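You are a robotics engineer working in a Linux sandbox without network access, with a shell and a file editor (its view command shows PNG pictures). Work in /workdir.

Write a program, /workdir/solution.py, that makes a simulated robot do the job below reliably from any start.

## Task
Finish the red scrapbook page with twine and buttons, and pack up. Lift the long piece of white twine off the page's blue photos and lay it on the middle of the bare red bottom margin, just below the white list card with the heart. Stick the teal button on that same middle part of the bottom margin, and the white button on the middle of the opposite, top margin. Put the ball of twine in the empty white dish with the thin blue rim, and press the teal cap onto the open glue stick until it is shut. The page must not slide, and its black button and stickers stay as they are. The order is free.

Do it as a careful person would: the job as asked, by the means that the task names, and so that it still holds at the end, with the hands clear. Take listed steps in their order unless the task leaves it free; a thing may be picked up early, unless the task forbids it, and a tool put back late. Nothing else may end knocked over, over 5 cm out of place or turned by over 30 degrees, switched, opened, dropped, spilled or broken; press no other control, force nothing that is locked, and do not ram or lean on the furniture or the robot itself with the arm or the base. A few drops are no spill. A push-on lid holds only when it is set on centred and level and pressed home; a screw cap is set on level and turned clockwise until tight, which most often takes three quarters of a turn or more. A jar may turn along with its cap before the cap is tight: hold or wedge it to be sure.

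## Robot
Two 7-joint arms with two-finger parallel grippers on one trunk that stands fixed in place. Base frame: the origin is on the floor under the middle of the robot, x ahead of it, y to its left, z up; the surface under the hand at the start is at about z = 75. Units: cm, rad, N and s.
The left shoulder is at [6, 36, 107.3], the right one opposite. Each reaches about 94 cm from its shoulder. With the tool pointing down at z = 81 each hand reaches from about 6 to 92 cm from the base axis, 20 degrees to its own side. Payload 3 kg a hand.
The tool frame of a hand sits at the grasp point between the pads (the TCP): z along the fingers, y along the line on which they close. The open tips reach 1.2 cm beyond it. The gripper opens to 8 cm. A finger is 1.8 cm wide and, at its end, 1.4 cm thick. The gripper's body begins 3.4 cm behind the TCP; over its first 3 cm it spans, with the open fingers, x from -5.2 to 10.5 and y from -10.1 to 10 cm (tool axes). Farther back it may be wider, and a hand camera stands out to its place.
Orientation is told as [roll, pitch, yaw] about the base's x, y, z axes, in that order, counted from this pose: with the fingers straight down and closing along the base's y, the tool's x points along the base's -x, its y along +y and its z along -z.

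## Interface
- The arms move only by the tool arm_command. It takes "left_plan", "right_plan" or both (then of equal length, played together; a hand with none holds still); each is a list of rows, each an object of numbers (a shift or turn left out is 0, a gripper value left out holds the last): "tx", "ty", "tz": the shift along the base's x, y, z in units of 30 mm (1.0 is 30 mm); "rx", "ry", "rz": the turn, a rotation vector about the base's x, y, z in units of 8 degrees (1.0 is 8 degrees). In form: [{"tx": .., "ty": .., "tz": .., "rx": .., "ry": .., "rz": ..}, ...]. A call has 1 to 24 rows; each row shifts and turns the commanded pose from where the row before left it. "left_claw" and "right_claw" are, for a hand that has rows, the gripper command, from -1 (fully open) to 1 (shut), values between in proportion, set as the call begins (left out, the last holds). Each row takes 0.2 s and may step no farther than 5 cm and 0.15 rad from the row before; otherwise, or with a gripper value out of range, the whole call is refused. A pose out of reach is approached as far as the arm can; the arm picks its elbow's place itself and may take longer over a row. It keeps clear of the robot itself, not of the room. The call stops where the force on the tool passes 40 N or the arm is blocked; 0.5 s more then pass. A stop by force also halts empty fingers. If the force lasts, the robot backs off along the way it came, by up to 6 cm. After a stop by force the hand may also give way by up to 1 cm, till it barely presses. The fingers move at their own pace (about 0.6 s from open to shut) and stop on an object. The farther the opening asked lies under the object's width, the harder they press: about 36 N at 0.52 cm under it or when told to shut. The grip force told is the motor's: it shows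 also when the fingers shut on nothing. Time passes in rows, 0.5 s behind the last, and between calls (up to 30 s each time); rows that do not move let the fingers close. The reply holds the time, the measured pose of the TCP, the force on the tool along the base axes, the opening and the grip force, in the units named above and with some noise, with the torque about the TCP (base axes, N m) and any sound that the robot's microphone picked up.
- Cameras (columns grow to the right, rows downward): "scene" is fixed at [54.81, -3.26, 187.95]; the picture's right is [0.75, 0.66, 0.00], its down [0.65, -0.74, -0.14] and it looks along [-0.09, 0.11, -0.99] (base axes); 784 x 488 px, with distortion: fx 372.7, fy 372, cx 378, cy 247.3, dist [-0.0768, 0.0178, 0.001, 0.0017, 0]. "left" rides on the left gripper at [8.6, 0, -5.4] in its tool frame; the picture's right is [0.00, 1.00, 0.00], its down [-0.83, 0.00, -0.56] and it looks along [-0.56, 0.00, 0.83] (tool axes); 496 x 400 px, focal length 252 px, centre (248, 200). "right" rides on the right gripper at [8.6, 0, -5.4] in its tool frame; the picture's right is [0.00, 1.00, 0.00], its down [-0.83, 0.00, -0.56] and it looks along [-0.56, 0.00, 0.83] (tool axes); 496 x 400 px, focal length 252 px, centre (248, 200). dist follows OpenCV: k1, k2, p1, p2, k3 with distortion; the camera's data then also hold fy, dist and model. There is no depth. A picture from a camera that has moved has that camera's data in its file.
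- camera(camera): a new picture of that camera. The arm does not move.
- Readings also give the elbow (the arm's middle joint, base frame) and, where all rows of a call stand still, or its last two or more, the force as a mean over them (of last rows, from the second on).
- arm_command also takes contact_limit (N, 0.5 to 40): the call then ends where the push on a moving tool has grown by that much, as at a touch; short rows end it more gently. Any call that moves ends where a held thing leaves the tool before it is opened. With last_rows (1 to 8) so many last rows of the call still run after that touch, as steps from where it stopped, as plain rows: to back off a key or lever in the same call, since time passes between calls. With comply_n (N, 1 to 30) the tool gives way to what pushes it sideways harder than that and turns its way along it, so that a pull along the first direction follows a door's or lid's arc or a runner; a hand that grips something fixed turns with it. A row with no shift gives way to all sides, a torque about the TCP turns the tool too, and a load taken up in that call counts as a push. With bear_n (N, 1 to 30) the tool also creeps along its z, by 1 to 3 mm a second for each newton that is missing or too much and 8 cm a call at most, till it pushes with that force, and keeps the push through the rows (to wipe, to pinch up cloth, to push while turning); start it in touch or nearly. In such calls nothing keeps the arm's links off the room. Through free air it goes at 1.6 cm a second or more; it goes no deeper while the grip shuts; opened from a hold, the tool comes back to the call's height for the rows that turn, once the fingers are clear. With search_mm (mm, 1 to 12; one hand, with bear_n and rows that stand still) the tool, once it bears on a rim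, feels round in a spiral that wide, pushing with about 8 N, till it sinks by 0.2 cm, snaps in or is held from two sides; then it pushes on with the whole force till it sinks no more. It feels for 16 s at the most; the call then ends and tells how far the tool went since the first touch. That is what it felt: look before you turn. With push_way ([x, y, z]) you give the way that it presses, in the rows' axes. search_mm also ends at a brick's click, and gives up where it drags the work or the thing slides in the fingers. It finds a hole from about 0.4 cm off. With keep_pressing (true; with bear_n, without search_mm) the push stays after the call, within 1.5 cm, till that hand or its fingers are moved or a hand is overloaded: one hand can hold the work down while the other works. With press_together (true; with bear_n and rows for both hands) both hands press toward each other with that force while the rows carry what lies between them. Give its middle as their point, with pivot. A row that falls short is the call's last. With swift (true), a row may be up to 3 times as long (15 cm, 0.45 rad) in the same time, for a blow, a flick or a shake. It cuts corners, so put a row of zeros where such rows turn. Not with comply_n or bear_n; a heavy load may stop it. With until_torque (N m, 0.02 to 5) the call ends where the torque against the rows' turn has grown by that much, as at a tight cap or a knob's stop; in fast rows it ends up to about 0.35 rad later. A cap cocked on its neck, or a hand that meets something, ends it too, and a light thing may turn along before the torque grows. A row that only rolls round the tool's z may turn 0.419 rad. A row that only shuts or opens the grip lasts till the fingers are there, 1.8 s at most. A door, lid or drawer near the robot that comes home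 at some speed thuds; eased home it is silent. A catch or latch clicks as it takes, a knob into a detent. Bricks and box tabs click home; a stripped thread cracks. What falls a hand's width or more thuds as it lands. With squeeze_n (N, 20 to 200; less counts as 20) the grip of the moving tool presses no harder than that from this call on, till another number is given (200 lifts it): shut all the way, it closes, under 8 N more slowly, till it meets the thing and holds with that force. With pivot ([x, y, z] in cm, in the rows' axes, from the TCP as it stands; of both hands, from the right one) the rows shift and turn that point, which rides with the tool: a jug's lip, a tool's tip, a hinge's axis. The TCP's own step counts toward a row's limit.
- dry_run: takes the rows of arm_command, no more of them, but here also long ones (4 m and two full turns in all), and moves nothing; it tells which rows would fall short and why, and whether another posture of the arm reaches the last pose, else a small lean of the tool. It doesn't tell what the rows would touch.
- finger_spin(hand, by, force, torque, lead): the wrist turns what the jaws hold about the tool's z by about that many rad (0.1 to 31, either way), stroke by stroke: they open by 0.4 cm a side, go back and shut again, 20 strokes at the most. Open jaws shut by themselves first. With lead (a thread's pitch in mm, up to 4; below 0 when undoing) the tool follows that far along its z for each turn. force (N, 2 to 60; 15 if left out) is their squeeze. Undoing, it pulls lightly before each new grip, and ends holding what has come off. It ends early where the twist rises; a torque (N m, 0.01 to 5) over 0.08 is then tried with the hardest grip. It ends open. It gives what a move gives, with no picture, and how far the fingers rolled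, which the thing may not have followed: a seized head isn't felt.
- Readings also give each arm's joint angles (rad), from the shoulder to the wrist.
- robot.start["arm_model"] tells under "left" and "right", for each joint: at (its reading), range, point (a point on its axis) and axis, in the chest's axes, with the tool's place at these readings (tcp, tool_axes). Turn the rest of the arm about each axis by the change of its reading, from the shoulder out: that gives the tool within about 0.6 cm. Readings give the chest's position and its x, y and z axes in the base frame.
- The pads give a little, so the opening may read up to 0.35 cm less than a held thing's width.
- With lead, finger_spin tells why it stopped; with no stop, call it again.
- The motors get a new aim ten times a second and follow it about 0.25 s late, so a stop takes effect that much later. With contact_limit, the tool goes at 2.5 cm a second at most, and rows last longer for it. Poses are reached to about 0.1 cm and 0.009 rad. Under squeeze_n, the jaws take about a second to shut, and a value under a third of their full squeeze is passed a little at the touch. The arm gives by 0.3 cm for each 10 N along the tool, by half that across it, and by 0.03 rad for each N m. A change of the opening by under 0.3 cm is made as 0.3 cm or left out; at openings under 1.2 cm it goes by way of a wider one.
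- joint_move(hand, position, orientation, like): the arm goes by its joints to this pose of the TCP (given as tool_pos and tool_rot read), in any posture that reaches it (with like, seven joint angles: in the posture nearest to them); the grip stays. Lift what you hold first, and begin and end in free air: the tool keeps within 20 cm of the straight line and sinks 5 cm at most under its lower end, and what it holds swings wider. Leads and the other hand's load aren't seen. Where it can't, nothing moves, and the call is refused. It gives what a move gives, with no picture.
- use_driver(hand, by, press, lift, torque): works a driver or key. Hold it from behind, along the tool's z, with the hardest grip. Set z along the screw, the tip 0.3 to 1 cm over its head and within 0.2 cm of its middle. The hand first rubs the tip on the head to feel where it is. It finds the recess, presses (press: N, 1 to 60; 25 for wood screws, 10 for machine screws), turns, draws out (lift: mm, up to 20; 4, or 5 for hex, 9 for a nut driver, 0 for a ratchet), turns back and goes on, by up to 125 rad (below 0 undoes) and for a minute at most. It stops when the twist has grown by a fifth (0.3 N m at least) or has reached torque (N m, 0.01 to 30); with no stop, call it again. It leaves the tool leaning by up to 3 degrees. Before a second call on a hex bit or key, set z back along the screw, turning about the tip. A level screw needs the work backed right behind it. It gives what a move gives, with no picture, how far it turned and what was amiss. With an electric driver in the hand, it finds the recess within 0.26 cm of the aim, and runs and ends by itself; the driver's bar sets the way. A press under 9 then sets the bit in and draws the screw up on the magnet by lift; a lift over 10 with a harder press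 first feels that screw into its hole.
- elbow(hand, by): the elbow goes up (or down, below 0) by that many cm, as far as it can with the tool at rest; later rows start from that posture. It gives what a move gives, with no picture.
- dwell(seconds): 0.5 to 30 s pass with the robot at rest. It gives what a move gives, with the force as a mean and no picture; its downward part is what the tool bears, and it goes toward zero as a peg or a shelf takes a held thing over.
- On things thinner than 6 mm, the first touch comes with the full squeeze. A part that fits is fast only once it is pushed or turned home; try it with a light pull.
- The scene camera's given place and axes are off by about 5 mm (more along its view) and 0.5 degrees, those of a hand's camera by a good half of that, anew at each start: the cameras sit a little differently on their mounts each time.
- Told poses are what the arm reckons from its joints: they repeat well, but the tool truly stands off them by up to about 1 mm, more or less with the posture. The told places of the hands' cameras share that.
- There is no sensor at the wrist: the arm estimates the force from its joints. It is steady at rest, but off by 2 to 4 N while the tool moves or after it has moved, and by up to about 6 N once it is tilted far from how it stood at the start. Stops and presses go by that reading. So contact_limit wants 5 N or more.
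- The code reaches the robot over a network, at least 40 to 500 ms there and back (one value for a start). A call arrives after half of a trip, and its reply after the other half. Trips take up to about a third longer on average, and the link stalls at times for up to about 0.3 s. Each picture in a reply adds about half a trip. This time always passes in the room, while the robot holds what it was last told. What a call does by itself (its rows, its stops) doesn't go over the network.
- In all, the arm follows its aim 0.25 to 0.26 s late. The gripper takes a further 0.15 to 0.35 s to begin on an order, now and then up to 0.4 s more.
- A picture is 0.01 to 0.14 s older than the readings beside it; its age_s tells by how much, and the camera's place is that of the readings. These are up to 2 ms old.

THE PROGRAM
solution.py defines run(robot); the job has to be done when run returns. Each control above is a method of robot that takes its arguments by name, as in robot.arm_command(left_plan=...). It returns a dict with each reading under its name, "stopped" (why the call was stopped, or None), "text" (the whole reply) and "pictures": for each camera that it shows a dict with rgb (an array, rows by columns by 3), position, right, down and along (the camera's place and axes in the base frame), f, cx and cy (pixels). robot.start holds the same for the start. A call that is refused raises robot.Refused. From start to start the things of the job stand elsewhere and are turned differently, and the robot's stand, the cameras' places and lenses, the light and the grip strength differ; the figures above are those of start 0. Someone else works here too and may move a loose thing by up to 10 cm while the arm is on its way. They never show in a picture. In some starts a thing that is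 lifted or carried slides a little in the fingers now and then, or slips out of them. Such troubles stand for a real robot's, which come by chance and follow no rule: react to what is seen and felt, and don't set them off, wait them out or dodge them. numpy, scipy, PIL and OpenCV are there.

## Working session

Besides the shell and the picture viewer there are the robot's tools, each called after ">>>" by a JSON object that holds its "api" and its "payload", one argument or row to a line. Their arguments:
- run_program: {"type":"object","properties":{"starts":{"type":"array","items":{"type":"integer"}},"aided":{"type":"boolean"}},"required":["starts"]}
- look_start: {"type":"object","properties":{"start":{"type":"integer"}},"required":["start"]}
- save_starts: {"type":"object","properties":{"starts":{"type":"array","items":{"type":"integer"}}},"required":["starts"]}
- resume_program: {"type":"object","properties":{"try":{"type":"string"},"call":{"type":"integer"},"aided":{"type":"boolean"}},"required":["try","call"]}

Start 0 reads:
clock: 0.0
left_tool_pos: [63.56, 26.04, 107.35]
left_tool_rot: [0.0, 0.0, 0.0]
left_wrist_force: [0.0, 0.0, 0.0]
left_moment: [0.0, 0.0, 0.0]
left_grip_width: 8.0
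left_grasp_force: 0.1
left_joint angles: [0.105, 0.106, 0.068, 1.929, -0.009, 1.107, 0.176]
left_elbow: [17.41, 34.2, 137.79]
right_tool_pos: [61.84, -25.49, 101.64]
right_tool_rot: [0.0, 0.0, -0.002]
right_wrist_force: [0.0, 0.0, 0.0]
right_moment: [0.0, 0.0, 0.0]
right_grip_width: 8.0
right_grasp_force: 0.0
right_joint angles: [0.103, 0.119, 0.084, 2.068, -0.01, 0.956, 0.195]
right_elbow: [17.69, -34.1, 137.71]
chest position: [-0.0, 0.01, 107.31]
chest axes: [[1.0, -0.0002, 0.0], [0.0002, 1.0, 0.0], [0.0, 0.0, 1.0]]
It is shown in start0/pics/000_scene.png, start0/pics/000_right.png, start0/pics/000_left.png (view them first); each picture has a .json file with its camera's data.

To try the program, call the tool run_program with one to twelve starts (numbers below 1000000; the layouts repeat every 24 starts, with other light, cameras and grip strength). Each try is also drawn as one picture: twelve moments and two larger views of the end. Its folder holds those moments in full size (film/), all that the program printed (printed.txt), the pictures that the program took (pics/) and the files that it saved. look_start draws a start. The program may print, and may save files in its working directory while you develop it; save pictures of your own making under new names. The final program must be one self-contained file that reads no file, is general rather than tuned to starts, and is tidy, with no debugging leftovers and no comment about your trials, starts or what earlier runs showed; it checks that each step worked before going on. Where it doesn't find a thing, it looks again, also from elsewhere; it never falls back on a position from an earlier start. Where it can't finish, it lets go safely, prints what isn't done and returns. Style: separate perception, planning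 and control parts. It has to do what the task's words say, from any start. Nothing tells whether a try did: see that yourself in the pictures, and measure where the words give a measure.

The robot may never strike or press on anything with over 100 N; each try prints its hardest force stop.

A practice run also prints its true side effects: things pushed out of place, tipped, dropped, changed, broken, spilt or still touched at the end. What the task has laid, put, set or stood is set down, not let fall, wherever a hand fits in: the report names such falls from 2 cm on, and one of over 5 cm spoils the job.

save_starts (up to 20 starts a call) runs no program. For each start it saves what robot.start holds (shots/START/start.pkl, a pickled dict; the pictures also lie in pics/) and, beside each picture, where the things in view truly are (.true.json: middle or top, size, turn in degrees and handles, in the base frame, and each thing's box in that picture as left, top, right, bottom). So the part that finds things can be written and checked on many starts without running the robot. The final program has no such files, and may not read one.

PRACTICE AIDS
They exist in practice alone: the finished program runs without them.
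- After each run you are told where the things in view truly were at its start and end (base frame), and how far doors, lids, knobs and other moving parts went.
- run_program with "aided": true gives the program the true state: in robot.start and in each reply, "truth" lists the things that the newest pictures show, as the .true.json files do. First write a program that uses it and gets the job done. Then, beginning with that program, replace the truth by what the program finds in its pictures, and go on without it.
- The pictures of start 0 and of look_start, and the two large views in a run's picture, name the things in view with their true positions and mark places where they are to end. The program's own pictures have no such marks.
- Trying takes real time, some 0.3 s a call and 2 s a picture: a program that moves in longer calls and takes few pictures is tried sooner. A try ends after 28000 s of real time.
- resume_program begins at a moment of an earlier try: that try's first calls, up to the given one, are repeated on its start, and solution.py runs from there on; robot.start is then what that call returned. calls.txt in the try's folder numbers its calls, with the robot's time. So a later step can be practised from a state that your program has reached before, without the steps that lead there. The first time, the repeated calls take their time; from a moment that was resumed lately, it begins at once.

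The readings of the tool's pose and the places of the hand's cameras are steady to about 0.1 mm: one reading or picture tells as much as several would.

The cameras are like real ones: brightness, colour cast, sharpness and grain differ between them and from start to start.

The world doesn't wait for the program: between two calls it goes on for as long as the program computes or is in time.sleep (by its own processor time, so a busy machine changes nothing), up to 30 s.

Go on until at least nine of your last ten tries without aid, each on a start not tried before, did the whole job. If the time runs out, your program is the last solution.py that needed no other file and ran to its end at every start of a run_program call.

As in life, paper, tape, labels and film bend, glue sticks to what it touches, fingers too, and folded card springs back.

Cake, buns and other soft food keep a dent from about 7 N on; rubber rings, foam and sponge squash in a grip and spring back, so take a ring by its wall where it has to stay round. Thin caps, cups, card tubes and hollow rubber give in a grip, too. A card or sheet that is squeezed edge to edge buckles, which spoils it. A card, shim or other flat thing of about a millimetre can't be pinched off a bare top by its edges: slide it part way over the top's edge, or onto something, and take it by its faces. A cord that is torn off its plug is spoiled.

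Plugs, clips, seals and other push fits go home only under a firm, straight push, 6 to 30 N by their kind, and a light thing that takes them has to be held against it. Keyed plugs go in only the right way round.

```bash
cd /workdir && ls -laR . | head -50 && cat start0/pics/*.json && nproc && free -g && python3 -c "import cv2, scipy, numpy; print(cv2.__version__, scipy.__version__, numpy.__version__)"
```

```text
.:
total 16
drwxr-xr-x  4 agent agent 4096 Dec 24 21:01 .
drwxr-xr-x 22 root  root  4096 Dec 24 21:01 ..
drwxr-xr-x  2 agent agent 4096 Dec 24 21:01 pics
drwxr-xr-x  3 agent agent 4096 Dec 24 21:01 start0

./pics:
total 8
drwxr-xr-x 2 agent agent 4096 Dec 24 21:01 .
drwxr-xr-x 4 agent agent 4096 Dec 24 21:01 ..

./start0:
total 12
drwxr-xr-x 3 agent agent 4096 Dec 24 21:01 .
drwxr-xr-x 4 agent agent 4096 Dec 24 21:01 ..
drwxr-xr-x 2 agent agent 4096 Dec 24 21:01 pics

./start0/pics:
total 1092
drwxr-xr-x 2 agent agent   4096 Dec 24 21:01 .
drwxr-xr-x 3 agent agent   4096 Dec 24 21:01 ..
-rw-r--r-- 1 agent agent    194 Jan  1  1970 000_left.json
-rw-r--r-- 1 agent agent 292912 Jan  1  1970 000_left.png
-rw-r--r-- 1 agent agent    193 Jan  1  1970 000_right.json
-rw-r--r-- 1 agent agent 258263 Jan  1  1970 000_right.png
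-rw-r--r-- 1 agent agent    271 Jan  1  1970 000_scene.json
-rw-r--r-- 1 agent agent 537486 Jan  1  1970 000_scene.png
{"position": [54.89, 26.03, 112.71], "right": [0.0011, 1.0, 0.0006], "down": [0.8262, -0.0012, 0.5635], "along": [0.5635, -0.0001, -0.8262], "f": 252.4, "cx": 248.0, "cy": 200.0, "age_s": 0.046}{"position": [53.33, -25.49, 107.0], "right": [0.0024, 1.0, 0.0016], "down": [0.8263, -0.003, 0.5633], "along": [0.5633, -0.0001, -0.8263], "f": 252.4, "cx": 248.0, "cy": 200.0, "age_s": 0.041}{"position": [54.81, -3.26, 187.95], "right": [0.7501, 0.6614, 0.0], "down": [0.6546, -0.7424, -0.1427], "along": [-0.0944, 0.107, -0.9898], "f": 372.7, "cx": 378.0, "cy": 247.3, "fy": 372.0, "dist": [-0.0768, 0.0178, 0.001, 0.0017, 0], "model": "radial", "age_s": 0.067}2
               total        used        free      shared  buff/cache   available
Mem:               3           0           3           0           0           3
Swap:              0           0           0
4.12.0 1.16.1 2.3.5
```

View /workdir/start0/pics/000_scene.png

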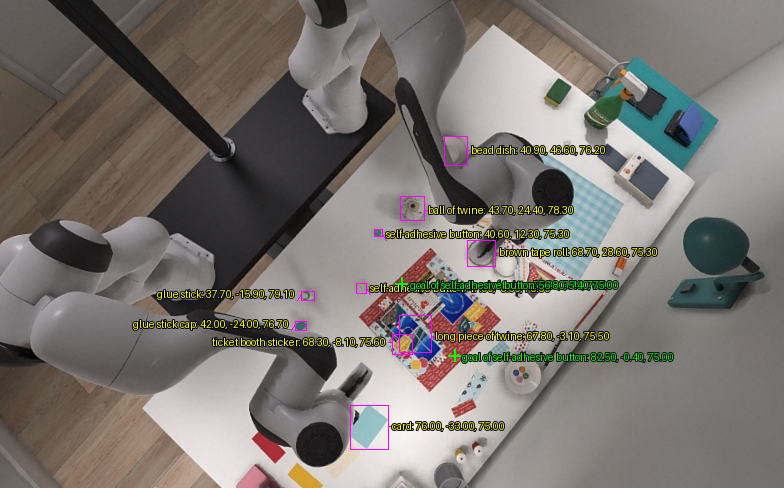

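View /workdir/start0/pics/000_right.png

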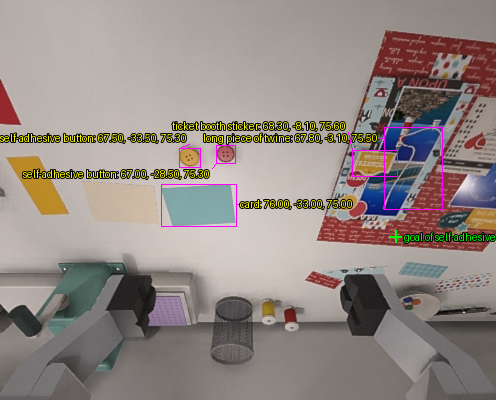

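View /workdir/start0/pics/000_left.png

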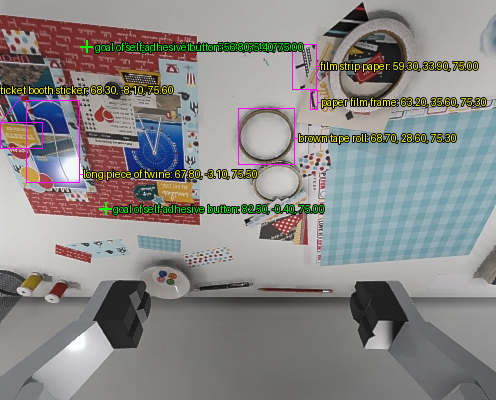

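>>> {"api": "save_starts", "payload": {
  "starts": [0,1,2,3,4,5,6,7,8,9,10,11]
}}

```text
shots/0: start.pkl, pics/000_scene.true.json, pics/000_right.true.json, pics/000_left.true.json
shots/1: start.pkl, pics/000_scene.true.json, pics/000_right.true.json, pics/000_left.true.json
shots/2: start.pkl, pics/000_scene.true.json, pics/000_right.true.json, pics/000_left.true.json
shots/3: start.pkl, pics/000_scene.true.json, pics/000_right.true.json, pics/000_left.true.json
shots/4: start.pkl, pics/000_scene.true.json, pics/000_right.true.json, pics/000_left.true.json
shots/5: start.pkl, pics/000_scene.true.json, pics/000_right.true.json, pics/000_left.true.json
shots/6: start.pkl, pics/000_scene.true.json, pics/000_right.true.json, pics/000_left.true.json
shots/7: start.pkl, pics/000_scene.true.json, pics/000_right.true.json, pics/000_left.true.json
shots/8: start.pkl, pics/000_scene.true.json, pics/000_right.true.json, pics/000_left.true.json
shots/9: start.pkl, pics/000_scene.true.json, pics/000_right.true.json, pics/000_left.true.json
shots/10: start.pkl, pics/000_scene.true.json, pics/000_right.true.json, pics/000_left.true.json
shots/11: start.pkl, pics/000_scene.true.json, pics/000_right.true.json, pics/000_left.true.json
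```

>>> {"api": "look_start", "payload": {
  "start": 1
}}

```text
clock: 0.0
left_tool_pos: [66.88, 14.43, 104.69]
left_tool_rot: [0.0, 0.0, 0.0]
left_wrist_force: [0.0, 0.0, 0.0]
left_moment: [0.0, 0.0, 0.0]
left_grip_width: 8.01
left_grasp_force: 0.0
left_joint angles: [0.232, 0.318, 0.122, 1.709, -0.044, 1.119, 0.367]
left_elbow: [23.01, 31.0, 134.8]
right_tool_pos: [49.24, -30.53, 108.32]
right_tool_rot: [-0.002, 0.002, 0.002]
right_wrist_force: [0.0, 0.0, 0.0]
right_moment: [0.0, 0.0, 0.0]
right_grip_width: 8.01
right_grasp_force: 0.1
right_joint angles: [0.04, -0.347, 0.08, 2.407, 0.03, 1.082, 0.099]
right_elbow: [2.89, -35.49, 139.82]
chest position: [-0.0, 0.01, 107.31]
chest axes: [[1.0, 0.0, 0.0], [0.0, 1.0, 0.0], [0.0, 0.0, 1.0]]
pictures: runs/002_start1/pics/000_scene.png, runs/002_start1/pics/000_right.png, runs/002_start1/pics/000_left.png
```

```bash
cd /workdir && ls -R shots/0 runs && cat shots/0/pics/000_scene.true.json && python3 -c "
import pickle
s=pickle.load(open('shots/0/start.pkl','rb'))
for k,v in s.items():
    if k=='pictures':
        for c,p in v.items(): print(c,{kk:(vv if kk!='rgb' else vv.shape) for kk,vv in p.items()})
    else: print(k,v)
"
```

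```text
runs:
002_start1

runs/002_start1:
pics

runs/002_start1/pics:
000_left.json
000_left.png
000_right.json
000_right.png
000_scene.json
000_scene.png

shots/0:
pics
start.pkl

shots/0/pics:
000_left.json
000_left.png
000_left.true.json
000_right.json
000_right.png
000_right.true.json
000_scene.json
000_scene.png
000_scene.true.json
{"time_s": 0.0, "things": [{"name": "long piece of twine", "centre": [67.8, -3.1, 75.5], "corners": [[76.3, -4.2, 75.5], [76.3, -4.2, 75.5], [63.8, -0.9, 75.5], [64.7, -5.5, 75.5]], "top_z": 75.5, "box": [399, 315, 431, 352]}, {"name": "page bottom margin", "top": [56.8, 5.4, 75.0], "size": [11.0, 4.4], "yaw": -95.0}, {"name": "self-adhesive button", "centre": [47.9, -3.6, 75.3], "size": [3.0, 3.0, 0.6], "yaw": -9.0, "tilt": 0, "foot_top_z": [75.0, 75.5], "box": [356, 283, 366, 293]}, {"name": "page top margin", "top": [82.5, -0.4, 75.0], "size": [12.0, 3.2], "yaw": -95.0}, {"name": "self-adhesive button", "centre": [40.6, 12.3, 75.3], "size": [2.3, 2.3, 0.6], "yaw": 81.0, "tilt": 0, "foot_top_z": [75.0, 75.5], "box": [374, 229, 382, 236]}, {"name": "ball of twine", "centre": [43.7, 24.4, 78.3], "size": [7.2, 7.2, 6.6], "yaw": 23.0, "tilt": 0, "foot_top_z": [75.0, 81.6], "box": [400, 196, 424, 220]}, {"name": "bead dish", "centre": [40.9, 46.6, 76.2], "size": [11.0, 11.0, 2.4], "yaw": -70.0, "tilt": 0, "foot_top_z": [75.0, 77.4], "box": [444, 136, 467, 165]}, {"name": "glue stick", "centre": [37.7, -15.9, 79.1], "size": [2.5, 2.5, 8.2], "yaw": -59.0, "tilt": 0, "foot_top_z": [75.0, 83.2], "box": [301, 291, 314, 300]}, {"name": "self-adhesive button", "centre": [67.0, -28.5, 75.3], "size": [2.5, 2.5, 0.6], "yaw": -90.0, "tilt": 0, "foot_top_z": [75.0, 75.5]}, {"name": "self-adhesive button", "centre": [67.5, -33.5, 75.3], "size": [2.8, 2.8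, 0.6], "yaw": -65.0, "tilt": 0, "foot_top_z": [75.0, 75.5]}, {"name": "card", "centre": [76.0, -33.0, 75.0], "size": [10.5, 7.4, 0.0], "yaw": -86.0, "tilt": 0, "foot_top_z": [75.0, 75.0], "box": [350, 405, 388, 449]}, {"name": "glue stick cap", "centre": [42.0, -24.0, 76.7], "size": [2.5, 2.5, 3.5], "yaw": -90.0, "tilt": 0, "foot_top_z": [75.0, 78.5], "box": [295, 321, 306, 330]}, {"name": "ticket booth sticker", "centre": [68.3, -8.1, 75.6], "size": [5.5, 4.0, 0.2], "yaw": -90.0, "tilt": 0, "foot_top_z": [75.5, 75.7], "box": [392, 334, 412, 354]}, {"name": "brown tape roll", "centre": [68.7, 28.6, 75.3], "size": [8.5, 8.4, 0.6], "yaw": -90.0, "tilt": 0, "foot_top_z": [75.0, 75.6], "box": [467, 240, 495, 266]}, {"name": "paper film frame", "centre": [63.2, 35.6, 75.3], "corners": [[64.6, 35.1, 75.3], [64.2, 36.9, 75.3], [61.7, 36.1, 75.2], [62.1, 34.4, 75.2]], "top_z": 75.3, "own_corners": [[61.7, 36.1, 75.2], [62.1, 34.4, 75.2], [64.6, 35.1, 75.3], [64.2, 36.9, 75.3]], "lies_open": 1.0}, {"name": "film strip paper", "centre": [59.3, 33.9, 75.0], "corners": [[62.0, 33.1, 75.0], [61.0, 36.3, 75.0], [56.6, 34.8, 75.0], [57.7, 31.6, 75.0]], "top_z": 75.0, "own_corners": [[56.6, 34.8, 75.0], [57.7, 31.6, 75.0], [62.0, 33.1, 75.0], [61.0, 36.3, 75.0]], "lies_open": 1.0}]}stopped None
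text clock: 0.0
left_tool_pos: [63.56, 26.04, 107.35]
left_tool_rot: [0.0, 0.0, 0.0]
left_wrist_force: [0.0, 0.0, 0.0]
left_moment: [0.0, 0.0, 0.0]
left_grip_width: 8.0
left_grasp_force: 0.1
left_joint angles: [0.105, 0.106, 0.068, 1.929, -0.009, 1.107, 0.176]
left_elbow: [17.41, 34.2, 137.79]
right_tool_pos: [61.84, -25.49, 101.64]
right_tool_rot: [0.0, 0.0, -0.002]
right_wrist_force: [0.0, 0.0, 0.0]
right_moment: [0.0, 0.0, 0.0]
right_grip_width: 8.0
right_grasp_force: 0.0
right_joint angles: [0.103, 0.119, 0.084, 2.068, -0.01, 0.956, 0.195]
right_elbow: [17.69, -34.1, 137.71]
chest position: [-0.0, 0.01, 107.31]
chest axes: [[1.0, -0.0002, 0.0], [0.0002, 1.0, 0.0], [0.0, 0.0, 1.0]]
clock 0.0
left_tool_pos [63.56, 26.04, 107.35]
left_tool_rot [0.0, 0.0, 0.0]
left_wrist_force [0.0, 0.0, 0.0]
left_moment [0.0, 0.0, 0.0]
left_grip_width 8.0
left_grasp_force 0.1
left_joint angles [0.105, 0.106, 0.068, 1.929, -0.009, 1.107, 0.176]
left_elbow [17.41, 34.2, 137.79]
right_tool_pos [61.84, -25.49, 101.64]
right_tool_rot [0.0, 0.0, -0.002]
right_wrist_force [0.0, 0.0, 0.0]
right_moment [0.0, 0.0, 0.0]
right_grip_width 8.0
right_grasp_force 0.0
right_joint angles [0.103, 0.119, 0.084, 2.068, -0.01, 0.956, 0.195]
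right_elbow [17.69, -34.1, 137.71]
chest position [-0.0, 0.01, 107.31]
chest axes [[1.0, -0.0002, 0.0], [0.0002, 1.0, 0.0], [0.0, 0.0, 1.0]]
scene {'position': array([ 54.81,  -3.26, 187.95]), 'right': array([0.7501, 0.6614, 0.    ]), 'down': array([ 0.6546, -0.7424, -0.1427]), 'along': array([-0.0944,  0.107 , -0.9898]), 'f': 372.7, 'cx': 378.0, 'cy': 247.3, 'fy': 372.0, 'dist': array([-0.0768,  0.0178,  0.001 ,  0.0017,  0.    ]), 'model': 'radial', 'age_s': 0.067, 'rgb': (488, 784, 3)}
right {'position': array([ 53.33, -25.49, 107.  ]), 'right': array([0.0024, 1.    , 0.0016]), 'down': array([ 0.8263, -0.003 ,  0.5633]), 'along': array([ 5.633e-01, -1.000e-04, -8.263e-01]), 'f': 252.4, 'cx': 248.0, 'cy': 200.0, 'age_s': 0.041, 'rgb': (400, 496, 3)}
left {'position': array([ 54.89,  26.03, 112.71]), 'right': array([1.1e-03, 1.0e+00, 6.0e-04]), 'down': array([ 0.8262, -0.0012,  0.5635]), 'along': array([ 5.635e-01, -1.000e-04, -8.262e-01]), 'f': 252.4, 'cx': 248.0, 'cy': 200.0, 'age_s': 0.046, 'rgb': (400, 496, 3)}
arm_model {'left': {'at': [0.10489, 0.10699, 0.06894, 1.92824, -0.0082, 1.10636, 0.17698], 'range': [[-2.86234, 2.86234], [-1.72788, 1.72788], [-2.86234, 2.86234], [0.10472, 3.03687], [-2.86234, 2.86234], [-0.57596, 3.12414], [-3.64774, 2.07694]], 'point': [[6.0, 36.0, 0.0], [6.0, 36.0, 0.0], [9.36, 35.65, 31.42], [17.44, 34.23, 30.54], [54.88, 27.59, 20.73], [54.88, 27.59, 20.73], [63.55, 26.04, 10.03]], 'axis': [[0.0, 0.0, -1.0], [0.1047, 0.9945, 0.0], [-0.1062, 0.0112, -0.9943], [0.1725, 0.985, -0.0074], [-0.8802, 0.1575, 0.4476], [0.1761, 0.9844, 0.0], [-0.0003, 0.0, 1.0]], 'slides': [False, False, False, False, False, False, False], 'tcp': [63.55, 26.04, 0.03], 'tool_axes': [[-1.0, 0.0001, -0.0003], [0.0001, 1.0, 0.0], [0.0003, 0.0, -1.0]]}, 'right': {'at':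 [0.1035, 0.11781, 0.08447, 2.06769, -0.01134, 0.95627, 0.1953], 'range': [[-2.86234, 2.86234], [-1.72788, 1.72788], [-2.86234, 2.86234], [0.10472, 3.03687], [-2.86234, 2.86234], [-0.57596, 3.12414], [-3.64774, 2.07694]], 'point': [[6.0, -36.0, 0.0], [6.0, -36.0, 0.0], [9.7, -35.62, 31.38], [17.74, -34.08, 30.41], [53.22, -27.2, 15.02], [53.22, -27.2, 15.02], [61.85, -25.49, 4.33]], 'axis': [[0.0, 0.0, 1.0], [-0.1033, 0.9947, 0.0], [0.117, 0.0121, 0.9931], [-0.1863, 0.9824, 0.0099], [0.8018, 0.1579, -0.5764], [-0.1927, 0.9813, 0.0007], [0.0001, 0.0008, -1.0]], 'slides': [False, False, False, False, False, False, False], 'tcp': [61.85, -25.49, -5.67], 'tool_axes': [[-1.0, 0.0014, -0.0001], [0.0014, 1.0, 0.0008], [0.0001, 0.0008, -1.0]]}}
```

View /workdir/runs/002_start1/pics/000_scene.png

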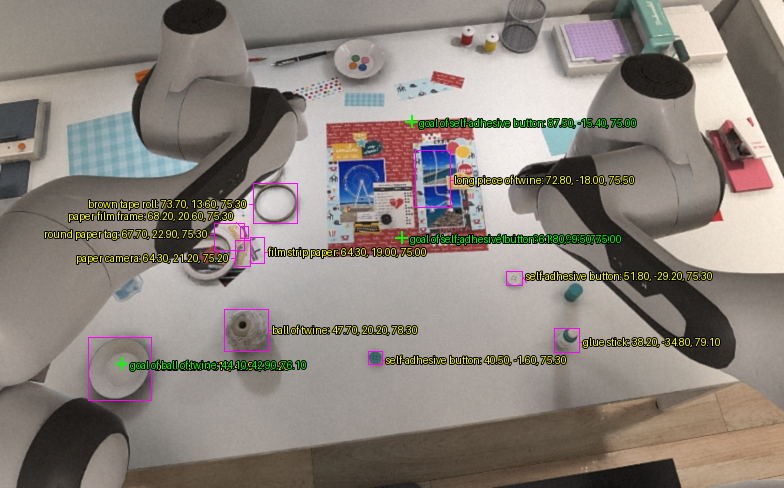

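>>> {"api": "save_starts", "payload": {
  "starts": [12,13,14,15,16,17,18,19,20,21,22,23]
}}

```text
shots/12: start.pkl, pics/000_scene.true.json, pics/000_right.true.json, pics/000_left.true.json
shots/13: start.pkl, pics/000_scene.true.json, pics/000_right.true.json, pics/000_left.true.json
shots/14: start.pkl, pics/000_scene.true.json, pics/000_right.true.json, pics/000_left.true.json
shots/15: start.pkl, pics/000_scene.true.json, pics/000_right.true.json, pics/000_left.true.json
shots/16: start.pkl, pics/000_scene.true.json, pics/000_right.true.json, pics/000_left.true.json
shots/17: start.pkl, pics/000_scene.true.json, pics/000_right.true.json, pics/000_left.true.json
shots/18: start.pkl, pics/000_scene.true.json, pics/000_right.true.json, pics/000_left.true.json
shots/19: start.pkl, pics/000_scene.true.json, pics/000_right.true.json, pics/000_left.true.json
shots/20: start.pkl, pics/000_scene.true.json, pics/000_right.true.json, pics/000_left.true.json
shots/21: start.pkl, pics/000_scene.true.json, pics/000_right.true.json, pics/000_left.true.json
shots/22: start.pkl, pics/000_scene.true.json, pics/000_right.true.json, pics/000_left.true.json
shots/23: start.pkl, pics/000_scene.true.json, pics/000_right.true.json, pics/000_left.true.json
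```

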